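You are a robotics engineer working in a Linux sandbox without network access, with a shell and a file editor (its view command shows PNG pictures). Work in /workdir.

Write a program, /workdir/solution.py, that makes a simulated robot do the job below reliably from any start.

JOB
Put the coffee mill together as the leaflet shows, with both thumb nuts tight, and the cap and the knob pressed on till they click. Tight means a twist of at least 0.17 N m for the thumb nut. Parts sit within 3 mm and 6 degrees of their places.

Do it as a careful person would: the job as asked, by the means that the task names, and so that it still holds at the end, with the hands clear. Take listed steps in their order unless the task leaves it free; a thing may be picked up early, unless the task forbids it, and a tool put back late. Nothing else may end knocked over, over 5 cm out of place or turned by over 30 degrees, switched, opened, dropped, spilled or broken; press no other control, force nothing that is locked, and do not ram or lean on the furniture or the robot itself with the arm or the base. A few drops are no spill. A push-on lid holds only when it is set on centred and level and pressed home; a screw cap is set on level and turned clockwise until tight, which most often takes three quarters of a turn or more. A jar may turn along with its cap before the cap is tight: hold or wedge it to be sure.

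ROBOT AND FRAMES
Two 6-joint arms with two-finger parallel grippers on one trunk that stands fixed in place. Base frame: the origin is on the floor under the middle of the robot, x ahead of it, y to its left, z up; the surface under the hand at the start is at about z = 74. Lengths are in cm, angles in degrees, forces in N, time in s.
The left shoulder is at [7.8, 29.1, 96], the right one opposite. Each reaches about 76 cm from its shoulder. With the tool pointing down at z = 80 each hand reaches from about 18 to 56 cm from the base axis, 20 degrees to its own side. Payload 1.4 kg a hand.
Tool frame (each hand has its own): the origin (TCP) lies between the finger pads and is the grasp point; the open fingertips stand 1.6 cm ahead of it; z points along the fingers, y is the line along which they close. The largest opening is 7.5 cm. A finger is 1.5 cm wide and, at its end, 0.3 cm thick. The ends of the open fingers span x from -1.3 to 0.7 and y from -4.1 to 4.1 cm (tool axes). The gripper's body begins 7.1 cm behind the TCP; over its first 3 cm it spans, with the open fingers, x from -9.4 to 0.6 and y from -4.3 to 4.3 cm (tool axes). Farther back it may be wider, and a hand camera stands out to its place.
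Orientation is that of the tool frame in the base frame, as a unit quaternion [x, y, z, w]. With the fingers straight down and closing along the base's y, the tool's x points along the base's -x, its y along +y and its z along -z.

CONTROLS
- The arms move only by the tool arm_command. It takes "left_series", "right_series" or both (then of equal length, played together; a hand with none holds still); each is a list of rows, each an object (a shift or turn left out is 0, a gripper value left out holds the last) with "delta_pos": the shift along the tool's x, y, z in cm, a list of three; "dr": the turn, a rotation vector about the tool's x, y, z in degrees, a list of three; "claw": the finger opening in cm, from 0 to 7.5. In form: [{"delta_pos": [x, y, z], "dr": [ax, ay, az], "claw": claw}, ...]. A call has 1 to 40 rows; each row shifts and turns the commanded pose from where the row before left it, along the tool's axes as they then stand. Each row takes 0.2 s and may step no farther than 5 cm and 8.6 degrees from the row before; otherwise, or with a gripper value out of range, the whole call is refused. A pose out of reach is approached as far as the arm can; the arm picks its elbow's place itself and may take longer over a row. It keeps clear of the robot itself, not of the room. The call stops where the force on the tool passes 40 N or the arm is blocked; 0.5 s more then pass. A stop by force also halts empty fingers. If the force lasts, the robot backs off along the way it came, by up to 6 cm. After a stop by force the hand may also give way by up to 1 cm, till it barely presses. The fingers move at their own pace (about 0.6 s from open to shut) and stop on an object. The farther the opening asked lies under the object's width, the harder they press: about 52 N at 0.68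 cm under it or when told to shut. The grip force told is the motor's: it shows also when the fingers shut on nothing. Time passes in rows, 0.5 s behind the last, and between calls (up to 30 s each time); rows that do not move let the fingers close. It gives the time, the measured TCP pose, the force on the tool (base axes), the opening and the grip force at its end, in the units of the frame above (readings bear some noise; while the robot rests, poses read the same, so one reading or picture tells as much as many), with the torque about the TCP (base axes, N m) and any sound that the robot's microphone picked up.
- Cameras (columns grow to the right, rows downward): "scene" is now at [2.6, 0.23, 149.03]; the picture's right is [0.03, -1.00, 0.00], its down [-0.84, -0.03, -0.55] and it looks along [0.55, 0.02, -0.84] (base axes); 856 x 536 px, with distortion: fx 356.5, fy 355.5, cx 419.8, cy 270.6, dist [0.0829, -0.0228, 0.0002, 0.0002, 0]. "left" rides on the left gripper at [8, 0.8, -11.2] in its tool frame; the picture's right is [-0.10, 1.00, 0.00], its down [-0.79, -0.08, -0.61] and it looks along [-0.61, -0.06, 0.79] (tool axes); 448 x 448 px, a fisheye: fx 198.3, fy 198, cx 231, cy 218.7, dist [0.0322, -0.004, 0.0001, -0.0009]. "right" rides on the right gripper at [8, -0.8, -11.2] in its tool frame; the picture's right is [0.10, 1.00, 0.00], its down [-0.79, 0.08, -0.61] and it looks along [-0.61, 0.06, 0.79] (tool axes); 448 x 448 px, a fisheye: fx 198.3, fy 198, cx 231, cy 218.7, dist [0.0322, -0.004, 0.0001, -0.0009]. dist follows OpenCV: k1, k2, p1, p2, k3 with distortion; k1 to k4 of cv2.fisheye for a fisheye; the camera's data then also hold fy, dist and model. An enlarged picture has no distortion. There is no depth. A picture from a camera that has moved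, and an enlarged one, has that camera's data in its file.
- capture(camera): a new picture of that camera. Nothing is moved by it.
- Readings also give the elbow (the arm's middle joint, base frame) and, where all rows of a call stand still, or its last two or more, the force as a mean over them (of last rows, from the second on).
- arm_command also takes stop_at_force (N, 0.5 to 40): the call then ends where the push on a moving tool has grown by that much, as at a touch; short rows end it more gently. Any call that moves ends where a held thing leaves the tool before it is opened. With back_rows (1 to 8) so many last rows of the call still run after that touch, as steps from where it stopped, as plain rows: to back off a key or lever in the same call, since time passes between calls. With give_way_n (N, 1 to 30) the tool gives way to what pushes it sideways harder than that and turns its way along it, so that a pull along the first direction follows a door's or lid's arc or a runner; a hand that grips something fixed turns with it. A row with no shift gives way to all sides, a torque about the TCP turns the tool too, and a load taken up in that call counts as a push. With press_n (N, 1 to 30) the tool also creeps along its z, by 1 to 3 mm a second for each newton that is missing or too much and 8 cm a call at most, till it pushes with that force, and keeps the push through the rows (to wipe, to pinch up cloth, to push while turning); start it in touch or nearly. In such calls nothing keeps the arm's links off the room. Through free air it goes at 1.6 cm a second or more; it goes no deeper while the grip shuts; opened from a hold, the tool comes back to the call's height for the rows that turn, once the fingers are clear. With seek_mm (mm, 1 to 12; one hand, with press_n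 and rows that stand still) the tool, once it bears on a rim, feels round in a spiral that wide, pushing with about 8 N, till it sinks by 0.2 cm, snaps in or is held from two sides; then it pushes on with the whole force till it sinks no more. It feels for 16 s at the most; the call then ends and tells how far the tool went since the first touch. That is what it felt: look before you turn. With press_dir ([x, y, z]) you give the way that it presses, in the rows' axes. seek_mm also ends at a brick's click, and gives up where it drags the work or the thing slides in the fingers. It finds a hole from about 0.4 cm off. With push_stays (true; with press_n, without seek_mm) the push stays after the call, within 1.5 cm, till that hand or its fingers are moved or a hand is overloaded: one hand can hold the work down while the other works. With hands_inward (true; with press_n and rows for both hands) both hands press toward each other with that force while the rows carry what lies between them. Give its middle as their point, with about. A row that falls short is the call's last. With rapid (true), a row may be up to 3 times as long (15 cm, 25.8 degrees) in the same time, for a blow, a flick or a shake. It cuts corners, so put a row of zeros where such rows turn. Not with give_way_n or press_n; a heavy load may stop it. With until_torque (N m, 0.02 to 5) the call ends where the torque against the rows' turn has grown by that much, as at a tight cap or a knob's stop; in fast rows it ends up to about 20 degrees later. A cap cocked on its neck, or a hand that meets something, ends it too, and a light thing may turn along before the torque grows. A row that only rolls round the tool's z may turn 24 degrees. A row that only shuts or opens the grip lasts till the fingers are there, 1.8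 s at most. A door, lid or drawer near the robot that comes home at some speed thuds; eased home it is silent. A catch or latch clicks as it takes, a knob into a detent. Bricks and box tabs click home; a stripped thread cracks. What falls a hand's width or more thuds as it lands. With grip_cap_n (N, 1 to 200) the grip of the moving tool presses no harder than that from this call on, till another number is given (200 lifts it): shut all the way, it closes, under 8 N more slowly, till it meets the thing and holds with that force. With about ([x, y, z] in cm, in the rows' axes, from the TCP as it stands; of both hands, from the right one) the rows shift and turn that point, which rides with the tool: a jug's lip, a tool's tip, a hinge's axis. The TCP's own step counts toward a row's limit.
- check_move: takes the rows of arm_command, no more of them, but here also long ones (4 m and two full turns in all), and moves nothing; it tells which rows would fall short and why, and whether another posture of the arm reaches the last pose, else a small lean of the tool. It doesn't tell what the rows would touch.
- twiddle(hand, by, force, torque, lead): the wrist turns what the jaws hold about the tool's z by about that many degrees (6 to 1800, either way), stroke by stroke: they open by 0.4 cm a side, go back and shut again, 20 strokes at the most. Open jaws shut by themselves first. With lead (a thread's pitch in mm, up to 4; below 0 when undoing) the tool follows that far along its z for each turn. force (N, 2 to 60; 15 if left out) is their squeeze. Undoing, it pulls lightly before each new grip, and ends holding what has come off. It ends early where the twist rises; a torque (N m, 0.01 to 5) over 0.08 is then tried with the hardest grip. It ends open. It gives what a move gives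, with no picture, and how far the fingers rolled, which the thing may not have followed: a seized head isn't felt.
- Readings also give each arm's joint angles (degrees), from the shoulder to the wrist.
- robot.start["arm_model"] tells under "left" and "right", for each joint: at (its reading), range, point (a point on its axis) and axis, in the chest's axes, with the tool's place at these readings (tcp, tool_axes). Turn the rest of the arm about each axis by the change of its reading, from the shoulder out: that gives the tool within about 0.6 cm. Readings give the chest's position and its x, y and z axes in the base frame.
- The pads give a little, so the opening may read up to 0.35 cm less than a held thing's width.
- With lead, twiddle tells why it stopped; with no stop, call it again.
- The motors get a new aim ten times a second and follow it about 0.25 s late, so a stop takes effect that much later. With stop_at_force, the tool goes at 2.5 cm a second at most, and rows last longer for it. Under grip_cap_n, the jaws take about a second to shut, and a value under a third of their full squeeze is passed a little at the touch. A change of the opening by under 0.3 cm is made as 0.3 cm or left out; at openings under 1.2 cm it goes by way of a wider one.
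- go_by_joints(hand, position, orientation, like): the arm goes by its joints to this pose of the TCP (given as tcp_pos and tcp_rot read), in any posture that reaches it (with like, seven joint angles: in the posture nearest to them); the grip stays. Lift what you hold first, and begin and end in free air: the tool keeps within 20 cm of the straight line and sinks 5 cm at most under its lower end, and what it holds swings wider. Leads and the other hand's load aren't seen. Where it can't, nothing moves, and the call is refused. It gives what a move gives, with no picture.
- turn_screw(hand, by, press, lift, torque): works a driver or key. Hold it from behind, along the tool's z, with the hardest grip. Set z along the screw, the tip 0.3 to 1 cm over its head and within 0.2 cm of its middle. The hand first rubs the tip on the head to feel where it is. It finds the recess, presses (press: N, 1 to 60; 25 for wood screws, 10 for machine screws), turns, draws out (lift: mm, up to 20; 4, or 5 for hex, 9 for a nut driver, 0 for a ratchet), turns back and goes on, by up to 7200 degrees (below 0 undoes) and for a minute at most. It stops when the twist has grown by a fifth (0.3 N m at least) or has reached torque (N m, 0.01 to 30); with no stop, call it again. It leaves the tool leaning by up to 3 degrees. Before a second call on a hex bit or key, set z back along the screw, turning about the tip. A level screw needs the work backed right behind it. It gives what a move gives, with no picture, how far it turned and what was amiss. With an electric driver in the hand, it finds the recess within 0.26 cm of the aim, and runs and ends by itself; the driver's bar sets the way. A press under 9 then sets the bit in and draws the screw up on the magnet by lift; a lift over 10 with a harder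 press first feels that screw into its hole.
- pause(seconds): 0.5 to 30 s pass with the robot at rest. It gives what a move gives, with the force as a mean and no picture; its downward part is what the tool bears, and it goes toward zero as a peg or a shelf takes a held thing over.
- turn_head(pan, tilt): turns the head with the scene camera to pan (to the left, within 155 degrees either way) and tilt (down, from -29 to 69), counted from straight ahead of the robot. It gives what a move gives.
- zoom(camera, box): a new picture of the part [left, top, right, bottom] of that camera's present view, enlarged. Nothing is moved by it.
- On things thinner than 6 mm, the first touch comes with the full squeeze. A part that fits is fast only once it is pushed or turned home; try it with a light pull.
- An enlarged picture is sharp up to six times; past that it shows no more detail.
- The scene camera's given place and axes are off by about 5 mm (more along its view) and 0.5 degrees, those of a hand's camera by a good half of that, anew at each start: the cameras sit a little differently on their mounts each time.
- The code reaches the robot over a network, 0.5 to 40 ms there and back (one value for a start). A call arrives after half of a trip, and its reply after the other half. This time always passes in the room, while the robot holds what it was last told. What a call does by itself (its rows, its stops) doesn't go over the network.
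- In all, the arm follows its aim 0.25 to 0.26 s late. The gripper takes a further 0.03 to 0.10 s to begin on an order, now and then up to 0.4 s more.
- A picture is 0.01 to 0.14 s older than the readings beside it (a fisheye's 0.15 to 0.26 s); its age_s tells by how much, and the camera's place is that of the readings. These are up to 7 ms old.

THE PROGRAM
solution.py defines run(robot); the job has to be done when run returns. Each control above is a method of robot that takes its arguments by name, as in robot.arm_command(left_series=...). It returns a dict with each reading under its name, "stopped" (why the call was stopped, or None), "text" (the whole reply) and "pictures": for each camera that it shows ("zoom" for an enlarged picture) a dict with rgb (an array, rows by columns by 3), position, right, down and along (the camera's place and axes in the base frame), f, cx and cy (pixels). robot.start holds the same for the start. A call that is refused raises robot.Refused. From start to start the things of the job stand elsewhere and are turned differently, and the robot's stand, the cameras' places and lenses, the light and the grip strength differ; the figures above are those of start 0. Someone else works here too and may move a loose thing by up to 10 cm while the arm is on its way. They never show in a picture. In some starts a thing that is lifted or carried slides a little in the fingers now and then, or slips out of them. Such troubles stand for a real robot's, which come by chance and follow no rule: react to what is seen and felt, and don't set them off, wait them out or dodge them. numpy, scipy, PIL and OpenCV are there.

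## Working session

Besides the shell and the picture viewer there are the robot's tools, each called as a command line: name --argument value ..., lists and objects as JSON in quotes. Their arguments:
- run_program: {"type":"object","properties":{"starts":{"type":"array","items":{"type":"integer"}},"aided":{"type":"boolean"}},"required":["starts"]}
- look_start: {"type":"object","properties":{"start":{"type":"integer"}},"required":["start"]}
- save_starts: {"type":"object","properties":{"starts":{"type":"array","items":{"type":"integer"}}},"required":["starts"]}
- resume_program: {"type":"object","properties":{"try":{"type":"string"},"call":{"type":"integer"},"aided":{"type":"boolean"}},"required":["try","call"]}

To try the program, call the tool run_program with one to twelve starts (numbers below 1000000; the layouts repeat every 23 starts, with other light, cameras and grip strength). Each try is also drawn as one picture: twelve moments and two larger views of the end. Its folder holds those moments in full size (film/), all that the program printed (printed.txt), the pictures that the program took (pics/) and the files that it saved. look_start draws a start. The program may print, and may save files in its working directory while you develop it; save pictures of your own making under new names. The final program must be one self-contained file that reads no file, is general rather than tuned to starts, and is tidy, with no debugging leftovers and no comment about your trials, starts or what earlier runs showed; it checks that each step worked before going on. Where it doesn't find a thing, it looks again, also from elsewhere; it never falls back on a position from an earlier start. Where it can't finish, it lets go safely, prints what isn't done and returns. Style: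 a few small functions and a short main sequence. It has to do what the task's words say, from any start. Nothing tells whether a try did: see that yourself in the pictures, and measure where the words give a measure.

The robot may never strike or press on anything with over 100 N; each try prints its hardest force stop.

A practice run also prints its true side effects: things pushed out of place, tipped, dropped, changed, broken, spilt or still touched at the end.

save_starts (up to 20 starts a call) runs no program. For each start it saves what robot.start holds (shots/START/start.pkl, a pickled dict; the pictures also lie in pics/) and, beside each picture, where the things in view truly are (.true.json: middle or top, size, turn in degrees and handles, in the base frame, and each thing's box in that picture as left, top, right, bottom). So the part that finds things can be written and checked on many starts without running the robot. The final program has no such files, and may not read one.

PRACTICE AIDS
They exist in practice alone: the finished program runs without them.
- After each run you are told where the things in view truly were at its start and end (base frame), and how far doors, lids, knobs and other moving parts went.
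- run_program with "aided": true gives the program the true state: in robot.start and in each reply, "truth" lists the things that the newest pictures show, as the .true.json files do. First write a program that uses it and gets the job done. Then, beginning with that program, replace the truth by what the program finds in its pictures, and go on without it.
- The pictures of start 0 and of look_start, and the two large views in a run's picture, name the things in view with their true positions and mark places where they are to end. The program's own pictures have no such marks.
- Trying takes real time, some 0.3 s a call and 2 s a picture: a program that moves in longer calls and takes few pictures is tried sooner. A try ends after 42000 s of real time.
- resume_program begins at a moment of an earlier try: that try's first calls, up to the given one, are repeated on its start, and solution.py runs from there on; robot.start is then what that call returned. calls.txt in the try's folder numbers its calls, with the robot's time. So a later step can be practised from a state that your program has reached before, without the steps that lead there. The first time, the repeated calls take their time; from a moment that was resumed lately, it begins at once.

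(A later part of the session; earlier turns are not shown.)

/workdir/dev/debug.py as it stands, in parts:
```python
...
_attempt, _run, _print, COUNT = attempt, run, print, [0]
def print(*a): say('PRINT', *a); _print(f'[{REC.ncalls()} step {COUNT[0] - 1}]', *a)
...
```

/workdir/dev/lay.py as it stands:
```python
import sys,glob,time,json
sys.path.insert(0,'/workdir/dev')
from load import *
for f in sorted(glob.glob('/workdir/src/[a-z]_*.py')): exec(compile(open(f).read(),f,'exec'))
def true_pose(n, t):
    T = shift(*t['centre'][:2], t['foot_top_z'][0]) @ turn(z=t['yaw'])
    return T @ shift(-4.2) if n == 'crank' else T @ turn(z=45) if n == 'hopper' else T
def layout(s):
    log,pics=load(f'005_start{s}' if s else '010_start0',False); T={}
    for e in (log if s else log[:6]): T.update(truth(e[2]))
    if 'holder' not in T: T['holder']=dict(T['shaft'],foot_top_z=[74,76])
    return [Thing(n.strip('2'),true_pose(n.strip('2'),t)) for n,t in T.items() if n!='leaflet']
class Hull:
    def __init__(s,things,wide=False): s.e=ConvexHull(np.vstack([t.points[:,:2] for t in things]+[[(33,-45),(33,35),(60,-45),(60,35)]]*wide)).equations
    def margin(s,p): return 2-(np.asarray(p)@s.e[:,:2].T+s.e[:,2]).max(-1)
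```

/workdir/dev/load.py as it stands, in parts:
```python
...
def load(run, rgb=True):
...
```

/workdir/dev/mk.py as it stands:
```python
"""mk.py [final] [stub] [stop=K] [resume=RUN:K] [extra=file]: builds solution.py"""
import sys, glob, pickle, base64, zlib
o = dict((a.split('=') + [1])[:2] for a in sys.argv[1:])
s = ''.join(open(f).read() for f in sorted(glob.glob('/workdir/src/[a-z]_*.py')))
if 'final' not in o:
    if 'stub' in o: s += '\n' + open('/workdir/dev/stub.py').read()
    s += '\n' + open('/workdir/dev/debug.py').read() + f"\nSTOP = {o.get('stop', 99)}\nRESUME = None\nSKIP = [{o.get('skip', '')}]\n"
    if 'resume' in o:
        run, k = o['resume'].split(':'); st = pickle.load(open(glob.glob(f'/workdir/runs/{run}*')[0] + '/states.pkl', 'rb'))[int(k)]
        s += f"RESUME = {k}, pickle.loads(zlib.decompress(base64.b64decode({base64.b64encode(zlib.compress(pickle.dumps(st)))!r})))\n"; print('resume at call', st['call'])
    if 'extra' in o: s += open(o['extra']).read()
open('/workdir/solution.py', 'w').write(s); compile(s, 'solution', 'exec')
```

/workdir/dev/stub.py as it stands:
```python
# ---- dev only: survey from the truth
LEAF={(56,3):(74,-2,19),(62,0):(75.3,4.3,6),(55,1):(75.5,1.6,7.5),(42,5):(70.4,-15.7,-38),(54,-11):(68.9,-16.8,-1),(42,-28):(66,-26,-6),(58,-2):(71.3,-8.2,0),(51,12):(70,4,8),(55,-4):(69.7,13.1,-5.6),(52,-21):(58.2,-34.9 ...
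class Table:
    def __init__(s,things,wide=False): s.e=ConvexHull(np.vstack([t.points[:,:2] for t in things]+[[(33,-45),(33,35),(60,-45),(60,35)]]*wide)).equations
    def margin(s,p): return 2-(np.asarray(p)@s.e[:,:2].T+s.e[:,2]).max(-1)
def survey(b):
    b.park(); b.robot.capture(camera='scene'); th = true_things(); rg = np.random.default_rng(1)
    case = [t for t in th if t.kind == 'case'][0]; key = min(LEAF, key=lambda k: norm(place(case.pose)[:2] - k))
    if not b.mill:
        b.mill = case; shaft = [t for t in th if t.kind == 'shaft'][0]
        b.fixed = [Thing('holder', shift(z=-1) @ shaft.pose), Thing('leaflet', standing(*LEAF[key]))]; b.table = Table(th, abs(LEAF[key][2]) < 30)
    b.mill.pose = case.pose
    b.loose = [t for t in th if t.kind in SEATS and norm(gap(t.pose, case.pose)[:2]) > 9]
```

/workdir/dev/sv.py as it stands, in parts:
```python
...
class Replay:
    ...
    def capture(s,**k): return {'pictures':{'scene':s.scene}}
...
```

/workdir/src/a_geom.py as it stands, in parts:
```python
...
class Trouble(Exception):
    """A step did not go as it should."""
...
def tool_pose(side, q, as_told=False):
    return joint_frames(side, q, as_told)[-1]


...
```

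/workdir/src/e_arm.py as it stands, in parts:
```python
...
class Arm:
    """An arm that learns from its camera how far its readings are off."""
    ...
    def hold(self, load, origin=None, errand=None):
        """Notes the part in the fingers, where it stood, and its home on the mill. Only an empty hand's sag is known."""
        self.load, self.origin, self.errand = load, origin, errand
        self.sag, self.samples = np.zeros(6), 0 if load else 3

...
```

```bash
cd /workdir && cat > tmp/drops2.py <<'E'

import os
N = int((re.findall(r'start(\d+)', os.getcwd()) or [0])[0])
if N >= 200:
    SKIP = [6, 8]; RNG = np.random.default_rng(N); TODO = {'ring', 'hopper', 'nut', 'lid', 'spacer', 'crank', 'cap', 'knob', 'drawer'} | ({'shaft'} if N % 2 else set())
    _play = Arm.play
    def play(arm, postures, claw=None, **o):
        if arm.load and arm.load.kind in TODO and sys._getframe(2).f_code.co_name == 'approach':
            kind = arm.load.kind; TODO.remove(kind); k = int(RNG.integers(2, max(3, int(0.85 * (len(postures) - 4))))); P = tool_pose(arm.side, postures[k]) @ arm.load.pose
            arm.hold(None); k0 = max(k - 30, 0); k0 and _play(arm, postures[:k0]); cmd = REC.arm_command
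            def slip(**kw): kw[arm.side + '_series'][k - k0]['claw'] = min(arm.width + 1.2, 7.5); return cmd(**kw)
            REC.arm_command = slip; _play(arm, postures[k0:k + 4]); del REC.arm_command; REC.pause(seconds=2)
            tr = [t for t in REC.capture(camera='scene')['truth'] if t['name'].split()[-1].replace('burr', 'ring') == kind]
            raise Trouble(f"TEST DROP {kind} z{P[2, 3] - 74:.0f} {[(np.round(t['centre']).astype(int).tolist(), t.get('tilt')) for t in tr]}")
        return _play(arm, postures, claw, **o)
    Arm.play = play
    _attempt2 = attempt
    def attempt(*a):
        try: return _attempt2(*a) or print('STEP FAILED') or COUNT[0] > 3
        except IndexError: return True
E
python dev/mk.py extra=tmp/drops2.py; cd dev; OMP_NUM_THREADS=1 timeout 500 python fake.py '[7]' '[0]' 2>&1 | cut -c1-300
```

```text
7 0 [36.  8.] 30 Rdrawer> Lslide Rshaft Rring Lhopper Rnut Lnut Llid Lspacer Rcrank Rcap Lknob Rdrawer | sim 1175 calls 423 pics 115 cpu 115 MB 112 []
```

```bash
cd /workdir && ls && wc -l src/*.py solution.py && ls runs | tail -20 && cat tmp/drops2.py && cat dev/mk.py
```

```text
dev
old
pics
runs
shots
solution.py
src
start0
tmp
   145 src/a_geom.py
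   138 src/b_shapes.py
    85 src/c_parts.py
   126 src/d_fit.py
   201 src/e_arm.py
   403 src/f_plan.py
   189 src/g_find.py
   177 src/h_bench.py
   387 src/i_steps.py
    39 src/j_main.py
  2025 solution.py
  3915 total
036_start35
036_start9
037_start35
037_start46
037_start47
037_start48
037_start49
037_start50
037_start51
037_start52
037_start53
037_start54
037_start56
037_start57
038_start69
038_start70
038_start72
038_start75
038_start77
038_start79

import os
N = int((re.findall(r'start(\d+)', os.getcwd()) or [0])[0])
if N >= 200:
    SKIP = [6, 8]; RNG = np.random.default_rng(N); TODO = {'ring', 'hopper', 'nut', 'lid', 'spacer', 'crank', 'cap', 'knob', 'drawer'} | ({'shaft'} if N % 2 else set())
    _play = Arm.play
    def play(arm, postures, claw=None, **o):
        if arm.load and arm.load.kind in TODO and sys._getframe(2).f_code.co_name == 'approach':
            kind = arm.load.kind; TODO.remove(kind); k = int(RNG.integers(2, max(3, int(0.85 * (len(postures) - 4))))); P = tool_pose(arm.side, postures[k]) @ arm.load.pose
            arm.hold(None); k0 = max(k - 30, 0); k0 and _play(arm, postures[:k0]); cmd = REC.arm_command
            def slip(**kw): kw[arm.side + '_series'][k - k0]['claw'] = min(arm.width + 1.2, 7.5); return cmd(**kw)
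            REC.arm_command = slip; _play(arm, postures[k0:k + 4]); del REC.arm_command; REC.pause(seconds=2)
            tr = [t for t in REC.capture(camera='scene')['truth'] if t['name'].split()[-1].replace('burr', 'ring') == kind]
            raise Trouble(f"TEST DROP {kind} z{P[2, 3] - 74:.0f} {[(np.round(t['centre']).astype(int).tolist(), t.get('tilt')) for t in tr]}")
        return _play(arm, postures, claw, **o)
    Arm.play = play
    _attempt2 = attempt
    def attempt(*a):
        try: return _attempt2(*a) or print('STEP FAILED') or COUNT[0] > 3
        except IndexError: return True
"""mk.py [final] [stub] [stop=K] [resume=RUN:K] [extra=file]: builds solution.py"""
import sys, glob, pickle, base64, zlib
o = dict((a.split('=') + [1])[:2] for a in sys.argv[1:])
s = ''.join(open(f).read() for f in sorted(glob.glob('/workdir/src/[a-z]_*.py')))
if 'final' not in o:
    if 'stub' in o: s += '\n' + open('/workdir/dev/stub.py').read()
    s += '\n' + open('/workdir/dev/debug.py').read() + f"\nSTOP = {o.get('stop', 99)}\nRESUME = None\nSKIP = [{o.get('skip', '')}]\n"
    if 'resume' in o:
        run, k = o['resume'].split(':'); st = pickle.load(open(glob.glob(f'/workdir/runs/{run}*')[0] + '/states.pkl', 'rb'))[int(k)]
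        s += f"RESUME = {k}, pickle.loads(zlib.decompress(base64.b64decode({base64.b64encode(zlib.compress(pickle.dumps(st)))!r})))\n"; print('resume at call', st['call'])
    if 'extra' in o: s += open(o['extra']).read()
open('/workdir/solution.py', 'w').write(s); compile(s, 'solution', 'exec')
```

```bash
cd /workdir && cat src/i_steps.py src/j_main.py
```

```text
# ---------------------------------------------------------------- looking things over

LARGE = ["drawer", "hopper", "lid"]
SMALL = ["shaft", "crank", "ring", "knob", "nut", "nut", "cap", "spacer"]


def find_mill(bench, view):
    found = find(view, ["case"], known=[bench.mill] * bool(bench.mill))
    if not found:
        raise Trouble("the case is not in sight")
    case, period = found[0], 90
    if not bench.mill or not bench.mill.parts:
        case, period = Thing("case", case.pose), 180
        face_case(case, [Picture(zoom(bench.robot, "scene", view.picture.pose, around(corners(case.shapes), 1.5)))])
    if bench.mill:
        bench.mill.pose = case.pose @ turn(z=period * round((yaw(bench.mill.pose) - yaw(case.pose)) / period))
    else:
        bench.mill, bench.table = case, view.table
    view.hide(bench.mill.shapes)


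def survey(bench):
    """Finds the things on the table with the head's camera."""
    bench.park()
    view, again = View(overview(bench.robot, bench.skew), bench.table), bool(bench.mill)
    find_mill(bench, view)
    known = [thing for thing in bench.things if not any(alike(thing, other) for other in bench.doubted)]
    bench.loose = []
    bench.fixed = find(view, ["leaflet"], known=known) + find(view, ["holder"], known=known)
    for holder in bench.fixed:
        shaft = Thing("shaft", shift(z=1) @ holder.pose)
        if holder.kind == "holder" and bench.missing(["shaft"]):
            if locate(shaft.model, shaft.pose, view.picture, [0.1, 0.1, 0.1, 1.5, 1.5, 2], view.hidden).share > LEAST_SHARE:
                bench.loose.append(shaft)
                view.hide(shaft.shapes)
    for kinds in LARGE, SMALL:
        bench.loose += find(view, bench.missing(kinds), again, known, bench.doubted)


def look_around(bench, kinds):
    """Searches for missing parts with the hands' cameras, first where the head cannot see."""
    behind = place(bench.mill.pose)[:2] * (1 + 14 / norm(place(bench.mill.pose)[:2]))
    spots = [(x, y) for x in (22, 38, 54) for y in (-13, 13, -38, 38) if bench.table.margin([x, y]) > -8]
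    for side, spot in [*((side, behind) for side in SHOULDER), *((nearer(spot), spot) for spot in spots)]:
        if not bench.missing(kinds):
            return
        arm = bench.use(side)
        bench.travel(arm, viewpoint(side, np.r_[spot, TABLE + 12], 0, -15, 45), claw=7.5)
        view = View(arm.picture(carry(standing(*spot), [(15, 0, 0), (0, 15, 0), (-12, 0, 0), (0, -15, 0)])), bench.table)
        view.hide(arm.hand() + [shape for thing in bench.things for shape in thing.shapes])
        bench.loose += find(view, bench.missing(LARGE + SMALL), True, doubted=bench.doubted)
    if bench.missing(kinds):
        raise Trouble(f"the {bench.missing(kinds)[0]} is nowhere to be seen")


def learn_arms(bench):
    """Learns the errors of the arms and the head, and where the case has its opening, from three looks with each hand."""
    case, first, pictures = bench.mill, bench.mill.pose, []
    for side in SHOULDER:
        arm = bench.use(side)
        bench.travel(arm, viewpoint(side, top_of(case), 0, 10, 30), claw=7.5)
        arm.find_fingers()
        arm.expect(ON_TABLE)
        for view in (0, 10, 30), (-30, 20, 55), (30, 30, 55):
            bench.view_mill(arm, *view)
            pictures.append(arm.picture(around(corners(case.shapes), 1)))
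    face_case(case, pictures)
    skew = shift(*gap(first, case.pose)[:2])
    bench.skew = skew @ bench.skew
    for thing in bench.loose + bench.fixed:
        thing.pose = skew @ thing.pose


# ---------------------------------------------------------------- setting the case where the arms can work on it


def clear_site(bench, site):
    """Takes away the parts that the case would push along, or that the mill would put out of reach."""
    case, moves = bench.mill, not at_site(bench.mill, site)
    track = [Thing("case", pose) for pose in slide_way(case.pose, site)[::4]]
    for thing in [thing for thing in bench.loose if thing.kind != "shaft"]:
        in_way = moves and swept(case, place(site)[:2], thing) < 1.5
        if (in_way or not pickable(thing, [mill_before(thing.kind, site)])) and pickable(thing, bench.things):
            stop_over(bench, thing, site, track)


def at_site(case, site, within=1.2):
    return norm(gap(case.pose, site) * [1, 1, 0, 0, 0, 0.3]) < within


def slide_case(bench, arm, grip, way):
    """Pinches the deck between its bore and its edge, takes most of the case's weight and slides it along the way."""
    case, goal = bench.mill, way[-1] @ grip.pose
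    lift = (0, 0, 5.5), place(inv(grip.pose))
    reach_for(bench, arm, case, grip, opening(grip), 2.5)
    with arm.leaving(np.array([0, 0, 2])):
        reach_down(arm, case, grip)
        arm.grip(0)
        arm.follow([arm.pose, *way @ grip.pose], *lift)
        aim = goal
        for _ in range(3):
            if abs(arm.width - grip.width) > 0.8:
                raise Trouble("the fingers lost the case")
            arm.play(shaken([arm.posture(aim, *lift)] * 6, 1.2, 0))
            aim = nudged(aim, gap(arm.pose, goal).clip(-2, 2) * [0.8, 0.8, 0, 0, 0, 0.8])
        slid = arm.pose @ inv(grip.pose)
        case.pose = standing(*place(slid @ shift(z=DECK))[:2], yaw(slid))
        arm.follow([case.pose @ grip.pose])
    arm.expect(ON_TABLE)
    bench.watch_mill(arm)


def set_case(bench):
    """Brings the case to a site where the arms can do every step."""
    put_back(bench)
    look_around(bench, LARGE + SMALL)
    case, site = bench.mill, choose_site(bench.mill, bench.loose, bench.fixed, bench.table)
    clear_site(bench, site)
    for within in np.linspace(1.2, 2.4, 7):
        if at_site(case, site, within):
            return
        side, grip, way = plan_slide(case, site, bench.points(case))
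        slide_case(bench, bench.use(side), grip, way)
    raise Trouble("the case does not follow the hand")


# ---------------------------------------------------------------- fitting the parts

SPOTS = np.mgrid[-0.45:0.46:0.03, -0.45:0.46:0.03].reshape(2, -1).T


def feel_for_hole(arm, tool, where, push, twist):
    """Pecks at the likeliest spots, one after the other, till the load sinks in."""
    level, odds, spot = where()[2], np.exp(-0.5 * (norm(SPOTS, axis=1) / 0.13)**2), np.zeros(2)
    for k in range(16):
        for tried in spot, where()[:2]:
            odds *= 1 - 0.5 * np.exp(-0.5 * (norm(SPOTS - tried, axis=1) / 0.08)**2)
        spot, angle = SPOTS[odds.argmax()], twist * (k % 3 - 1) * (k > 2)
        up = arm.posture(tool(*where()[:2], level + 0.5))
        down = [arm.posture(tool(*spot, level + height, angle)) for height in np.linspace(0.35, 0, 8)]
        pressed = [arm.posture(tool(*spot, level, angle), push * share) for share in (0.3, 0.6, *[1] * 6)]
        arm.play([up, up] + shaken(down, 0.9, 0.5) + shaken(pressed, 0.7, 0))
        if where()[2] < level - 0.25:
            return
    raise Trouble(f"the {arm.load.kind} does not go on")


def slide_home(arm, home, axes, seat):
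    """Slides the load down the z of the axes to its home in short steps; where it is held up, it feels for the hole."""
    def tool(x, y, z, twist=0):
        return shift(*axes @ [x, y, z]) @ home @ turn(z=twist) @ inv(arm.load.pose)

    def where():
        return gap(home, arm.pose @ arm.load.pose)[:3] @ axes

    aside = np.zeros(2)
    for _ in range(15):
        aim = max(where()[2] - min(0.55 + seat.way / 4, 2), -0.15)
        arm.ease(tool(*aside, aim))
        if where()[2] > aim + seat.lag:
            feel_for_hole(arm, tool, where, -2 * axes[:, 2], seat.twist)
            aside = where()[:2]
        elif aim < 0:
            return
    raise Trouble(f"the {arm.load.kind} does not go home")


def check_seated(bench, arm, part, tilting=0.5):
    """Looks whether a part sits on the mill where it should, and gives its pose there."""
    for _ in range(3):
        rest = Thing("case", bench.mill.pose, [other for other in bench.mill.parts if other is not part])
        thing = Thing(part.kind, rest.pose @ part.pose)
        seen = arm.see(thing, [0.1, 0.1, 0.1, tilting, tilting, 2], rest.shapes + arm.hand(), corners(thing.shapes)).pose
        sight = place(seen) - place(arm.pose @ arm.mount)
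        aside = norm(np.cross(gap(thing.pose, seen)[:3], sight / norm(sight)))
        if aside < (0.55 if part.kind == "drawer" else 0.35) and tilt(inv(thing.pose) @ seen) < 15:
            return inv(rest.pose) @ seen
        bench.watch_mill(arm)
    raise Trouble(f"the {part.kind} does not sit right")


def look_for(bench, part):
    """Searches for a part that the head does not see: first on its seat, then all over the table."""
    for side in SHOULDER:
        with contextlib.suppress(Trouble):
            arm = bench.use(side)
            arm.expect(ON_TABLE)
            bench.view_mill(arm)
            check_seated(bench, arm, part)
            return bench.mill.parts.append(part)
    look_around(bench, [part.kind] * (bench.mill.count(part.kind) + 1))


def see_crank(bench, arm, crank):
    """Looks where the crank's pin is, and turns and tilts the crank on the shaft to suit."""
    pin, hub = carry(check_seated(bench, arm, crank, 2), (PIN, 0, 1.08)), seated("crank").pose
    crank.pose = hub @ turn(z=bearing(pin)) @ turn(y=np.degrees((hub[2, 3] + 1.08 - pin[2]) / PIN))
    return pin


def put_on(bench, arm):
    """Fits the load to the mill."""
    mill, part, seat = bench.mill, Thing(arm.load.kind, arm.errand), SEATS[arm.load.kind]

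    def tool(distance):
        return seat.before(distance) @ part.pose @ inv(arm.load.pose)

    bench.approach(arm, tool(seat.way + 2.5))
    arm.settle(mill.pose @ tool(seat.way + 1), 0.2)
    arm.see_load(mill.shapes)
    bench.watch_mill(arm)
    if part.kind == "knob":
        part.pose = shift(*see_crank(bench, arm, mill.part("crank")) - place(part.pose)) @ part.pose
    arm.settle(mill.pose @ tool(seat.way + 0.3))
    axes = (mill.pose @ seat.axes)[:3, :3]
    with arm.leaving(1.5 * axes[:, 2]):
        slide_home(arm, mill.pose @ part.pose, axes, seat)
        if part.kind == "hopper":  # its play on the studs is taken up so that the shaft leans away from the crank
            arm.ease(mill.pose @ shift(-0.3) @ tool(0))
        arm.let_go()
    part.pose = shift(z=-seat.drop) @ part.pose
    (see_crank if part.kind == "crank" else check_seated)(bench, arm, part)
    mill.parts.append(part)


def fit(bench, kind):
    """Brings a loose part to its seat, by a stop on the table if one arm cannot do that in one grip."""
    mill, count = bench.mill, bench.mill.count(kind) + 1
    for arm in bench.arms.values():
        if arm.load and arm.errand is not None:
            return put_on(bench, arm)
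    put_back(bench)
    base = mill.part("crank") if kind == "knob" else seated(SEATS[kind].base)
    ways = ways_in(kind, base.pose, open_places(mill, kind))
    for least in ENOUGH, 2, 2, 2:
        if bench.missing([kind] * count):
            look_for(bench, Thing(kind, shift(z=-SEATS[kind].drop) @ ways[0, 0]))
        if mill.count(kind) == count:
            return
        things = [thing for thing in bench.loose if thing.kind == kind]
        for thing in things:
            plan = plan_carry(thing, mill.pose @ ways, bench.points(thing), least)
            if plan:
                side, grip, k = plan
                pick_up(bench, bench.use(side), thing, grip, ways[k, 0])
                return put_on(bench, bench.arms[side])
        if kind == "shaft" and not lying(things[0]):
            set_case(bench)
        else:
            stop_over(bench, things[0], mill.pose)
    raise Trouble(f"no arm can bring the {kind} to its place")


# ---------------------------------------------------------------- making the parts fast

TIGHT = 0.4  # N m as read, with the wrist's friction in it
WIND_UP = 0.025  # N m for each degree that the hand turns on at a tight nut
NUT_HOME, PITCH = 10.06, 0.1
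CLICKS = {"snap", "click"}


def screw_down(arm, nut, stroke, length):
    """Whole strokes while the nut is still high on its stud; then short turns, with a reading of the twist after each."""
    angle, twists = 0, [0]
    arm.grip(0)
    while twists[-1] < TIGHT and sum(twist > 0.68 * TIGHT for twist in twists[-12:]) < 6:
        if angle >= length:
            arm.follow([stroke(angle)])
            arm.follow([stroke(max(back, 0)) for back in np.arange(angle, -16, -8)], claw=3.3)
            arm.grip(0)
            angle = 0
        to_go = (nut.pose[2, 3] - NUT_HOME) / PITCH * 360
        if not 1.9 < arm.width < 2.6 or to_go < -2500:
            raise Trouble("the nut does not follow the fingers")
        step = min(length - angle, max(to_go - 450, (TIGHT - max(*twists[-2:], 0.08)) / WIND_UP, 3))
        reply = arm.follow([stroke(on) for on in np.linspace(angle, angle + step, int(step / 8) + 2)[1:]], force=(0, 0, -4))
        twists.append(reply[arm.side + "_wrist_torque"][2])
        angle, nut.pose = angle + step, shift(z=-PITCH * step / 360) @ nut.pose
    arm.follow([arm.pose])


def tighten(bench):
    """Screws the last nut down."""
    def stroke(angle):
        return mill.pose @ stud @ turn(z=-angle) @ STROKES[lean, first]

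    mill, nut = bench.mill, bench.mill.part("nut")
    stud = turn(z=bearing(place(nut.pose)) - 45) @ shift(5, 5, NUT_HOME + 0.05)
    lengths = np.array([stroke_lengths(side, mill.pose @ stud) for side in SHOULDER])
    (side, lean, first), length = np.unravel_index(lengths.argmax(), lengths.shape), lengths.max()
    if length < 20:
        raise Trouble("no arm gets at the nut")
    arm, up = bench.use(list(SHOULDER)[side]), shift(z=2.2)
    bench.approach(arm, inv(mill.pose) @ up @ stroke(length / 2), claw=3.3)
    for angles in np.arange(length / 2, length, 8), np.arange(length, 0, -8):
        arm.follow([up @ stroke(angle) for angle in angles])
        bench.watch_mill(arm)
    arm.settle(up @ stroke(0), 0.15)
    with arm.leaving(np.array([0, 0, 1])):
        arm.ease(stroke(0))
        screw_down(arm, nut, stroke, length)
    nut.pose = shift(*place(nut.pose)[:2], NUT_HOME)
    arm.expect(ON_TABLE)
    bench.watch_mill(arm)
    check_seated(bench, arm, nut)


def choose_way(bench, ways, width):
    """The arm for, and the best of, some ways that are given in the mill's frame."""
    choice = best_way(bench.mill.pose @ ways, width, bench.points(bench.mill), 1)
    if not choice:
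        raise Trouble("no arm gets at the mill")
    return bench.use(choice[0]), ways[choice[1]]


def press_cap(bench):
    """Presses on top of the cap with the shut fingers, harder and harder till it clicks."""
    mill, top = bench.mill, corners(bench.mill.part("cap").shapes)[:, 2].max()
    ways = np.array([[hand_pose((0, 0, top + height), heading, lean) @ shift(-0.626) for height in (-0.1, 0.4, 2)]
                     for heading in ROUND for lean in (20, 28, 35, 41)])
    arm, (touch, close, above) = choose_way(bench, ways, 0.3)
    bench.approach(arm, above, claw=0.25)
    arm.settle(mill.pose @ above, 0.2)
    bench.watch_mill(arm)
    arm.settle(mill.pose @ close)
    bench.heard.clear()
    with arm.leaving(np.array([0, 0, 2.5])):
        arm.ease(mill.pose @ touch)
        start = arm.pose
        for force in range(3, 37, 3):
            arm.follow([start] * 2, force=(0, 0, -force))
            if bench.heard & CLICKS:
                return
    raise Trouble("the cap did not click")


def pinch_knob(bench):
    """Pinches the knob onto the crank, as a push from above would lever the cap off, and turns the crank straight."""
    mill, off = bench.mill, yaw(bench.mill.part("crank").pose)
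    arm, (pinch, before) = choose_way(bench, seated("crank").pose @ turn(z=off) @ PINCHES, 7)
    bench.approach(arm, before, claw=7.2)
    arm.settle(mill.pose @ before, 0.15)
    bench.heard -= CLICKS
    with arm.leaving(-arm.pose[:3, 2]):
        arm.ease(mill.pose @ pinch)
        for force in 6, 12, 18, 25, 35, 50:
            arm.grip(0, force)
            if bench.heard & CLICKS:
                break
        if abs(arm.width - 4.25) > 0.3:
            raise Trouble("the knob did not go home")
        if abs(off) > 1.2:
            arm.move(mill.pose @ turn(z=-off - 0.7 * np.sign(off)) @ pinch, 0.2)
        arm.grip(7.2)
    return arm


def press_knob(bench):
    """Presses the knob on, and looks whether it and the cap sit and the crank points as in the leaflet."""
    crank, cap, knob = map(bench.mill.part, ("crank", "cap", "knob"))
    for within in 1.8, 2.5, 4:
        arm = pinch_knob(bench)
        bench.view_mill(arm)
        knob.pose = shift(*see_crank(bench, arm, crank) - [0, 0, 0.2])
        check_seated(bench, arm, knob)
        check_seated(bench, arm, cap)
        if "pop" in bench.heard:
            press_cap(bench)
        elif abs(yaw(crank.pose)) < within:
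            return
    raise Trouble("the crank does not point as in the leaflet")


def shut_drawer(bench):
    """Pushes the drawer home by its knob."""
    mill, drawer = bench.mill, bench.mill.part("drawer")
    arm, (shut, before) = choose_way(bench, PUSHES, 0.4)
    bench.approach(arm, before, claw=0.4)
    arm.settle(mill.pose @ before, 0.15)
    with arm.leaving(carry(turn(z=yaw(mill.pose)), (0, -0.5, 0.3))):
        arm.ease(mill.pose @ shift(y=0.5) @ shut)
        arm.play(shaken([arm.posture(arm.pose, 4 * mill.pose[:3, 1])] * 8, 0.8, 0))
        drawer.pose = shift(0, SHUT, drawer.pose[2, 3])
    bench.approach(arm, shift(z=9) @ before, claw=6)
    check_seated(bench, arm, drawer)


# ---------------------------------------------------------------- the job

STEPS = [
    ("looking the case over", learn_arms), ("setting the case within reach", set_case),
    ("the shaft", fit, "shaft"), ("the ring burr", fit, "ring"), ("the hopper", fit, "hopper"),
    ("the first nut", fit, "nut"), ("tightening it", tighten), ("the second nut", fit, "nut"), ("tightening it", tighten),
    ("the lid", fit, "lid"), ("the spacer", fit, "spacer"), ("the crank", fit, "crank"),
    ("the cap", fit, "cap"), ("pressing it on", press_cap), ("the knob", fit, "knob"), ("pressing it on", press_knob),
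    ("the drawer", fit, "drawer"), ("shutting it", shut_drawer),
]


def attempt(bench, step, *details):
    """Does a step; after trouble it looks at the table anew and tries again, with another grip if it picks anew."""
    bench.tried = []
    for again in range(7):
        try:
            if again > 1:
                put_back(bench)
            if again or not bench.mill:
                survey(bench)
            step(bench, *details)
            return True
        except Trouble as trouble:
            print("Trouble:", trouble)
            while bench.tried:
                bench.tried.pop().dislike += 5
    return False


def run(robot):
    bench = Bench(robot)
    for k, (_, *step) in enumerate(STEPS):
        if not attempt(bench, *step):
            print("Not done:", ", ".join(name for name, *_ in STEPS[k:]))
            break
    for last in put_back, Bench.park:
        with contextlib.suppress(Trouble):
            last(bench)
```

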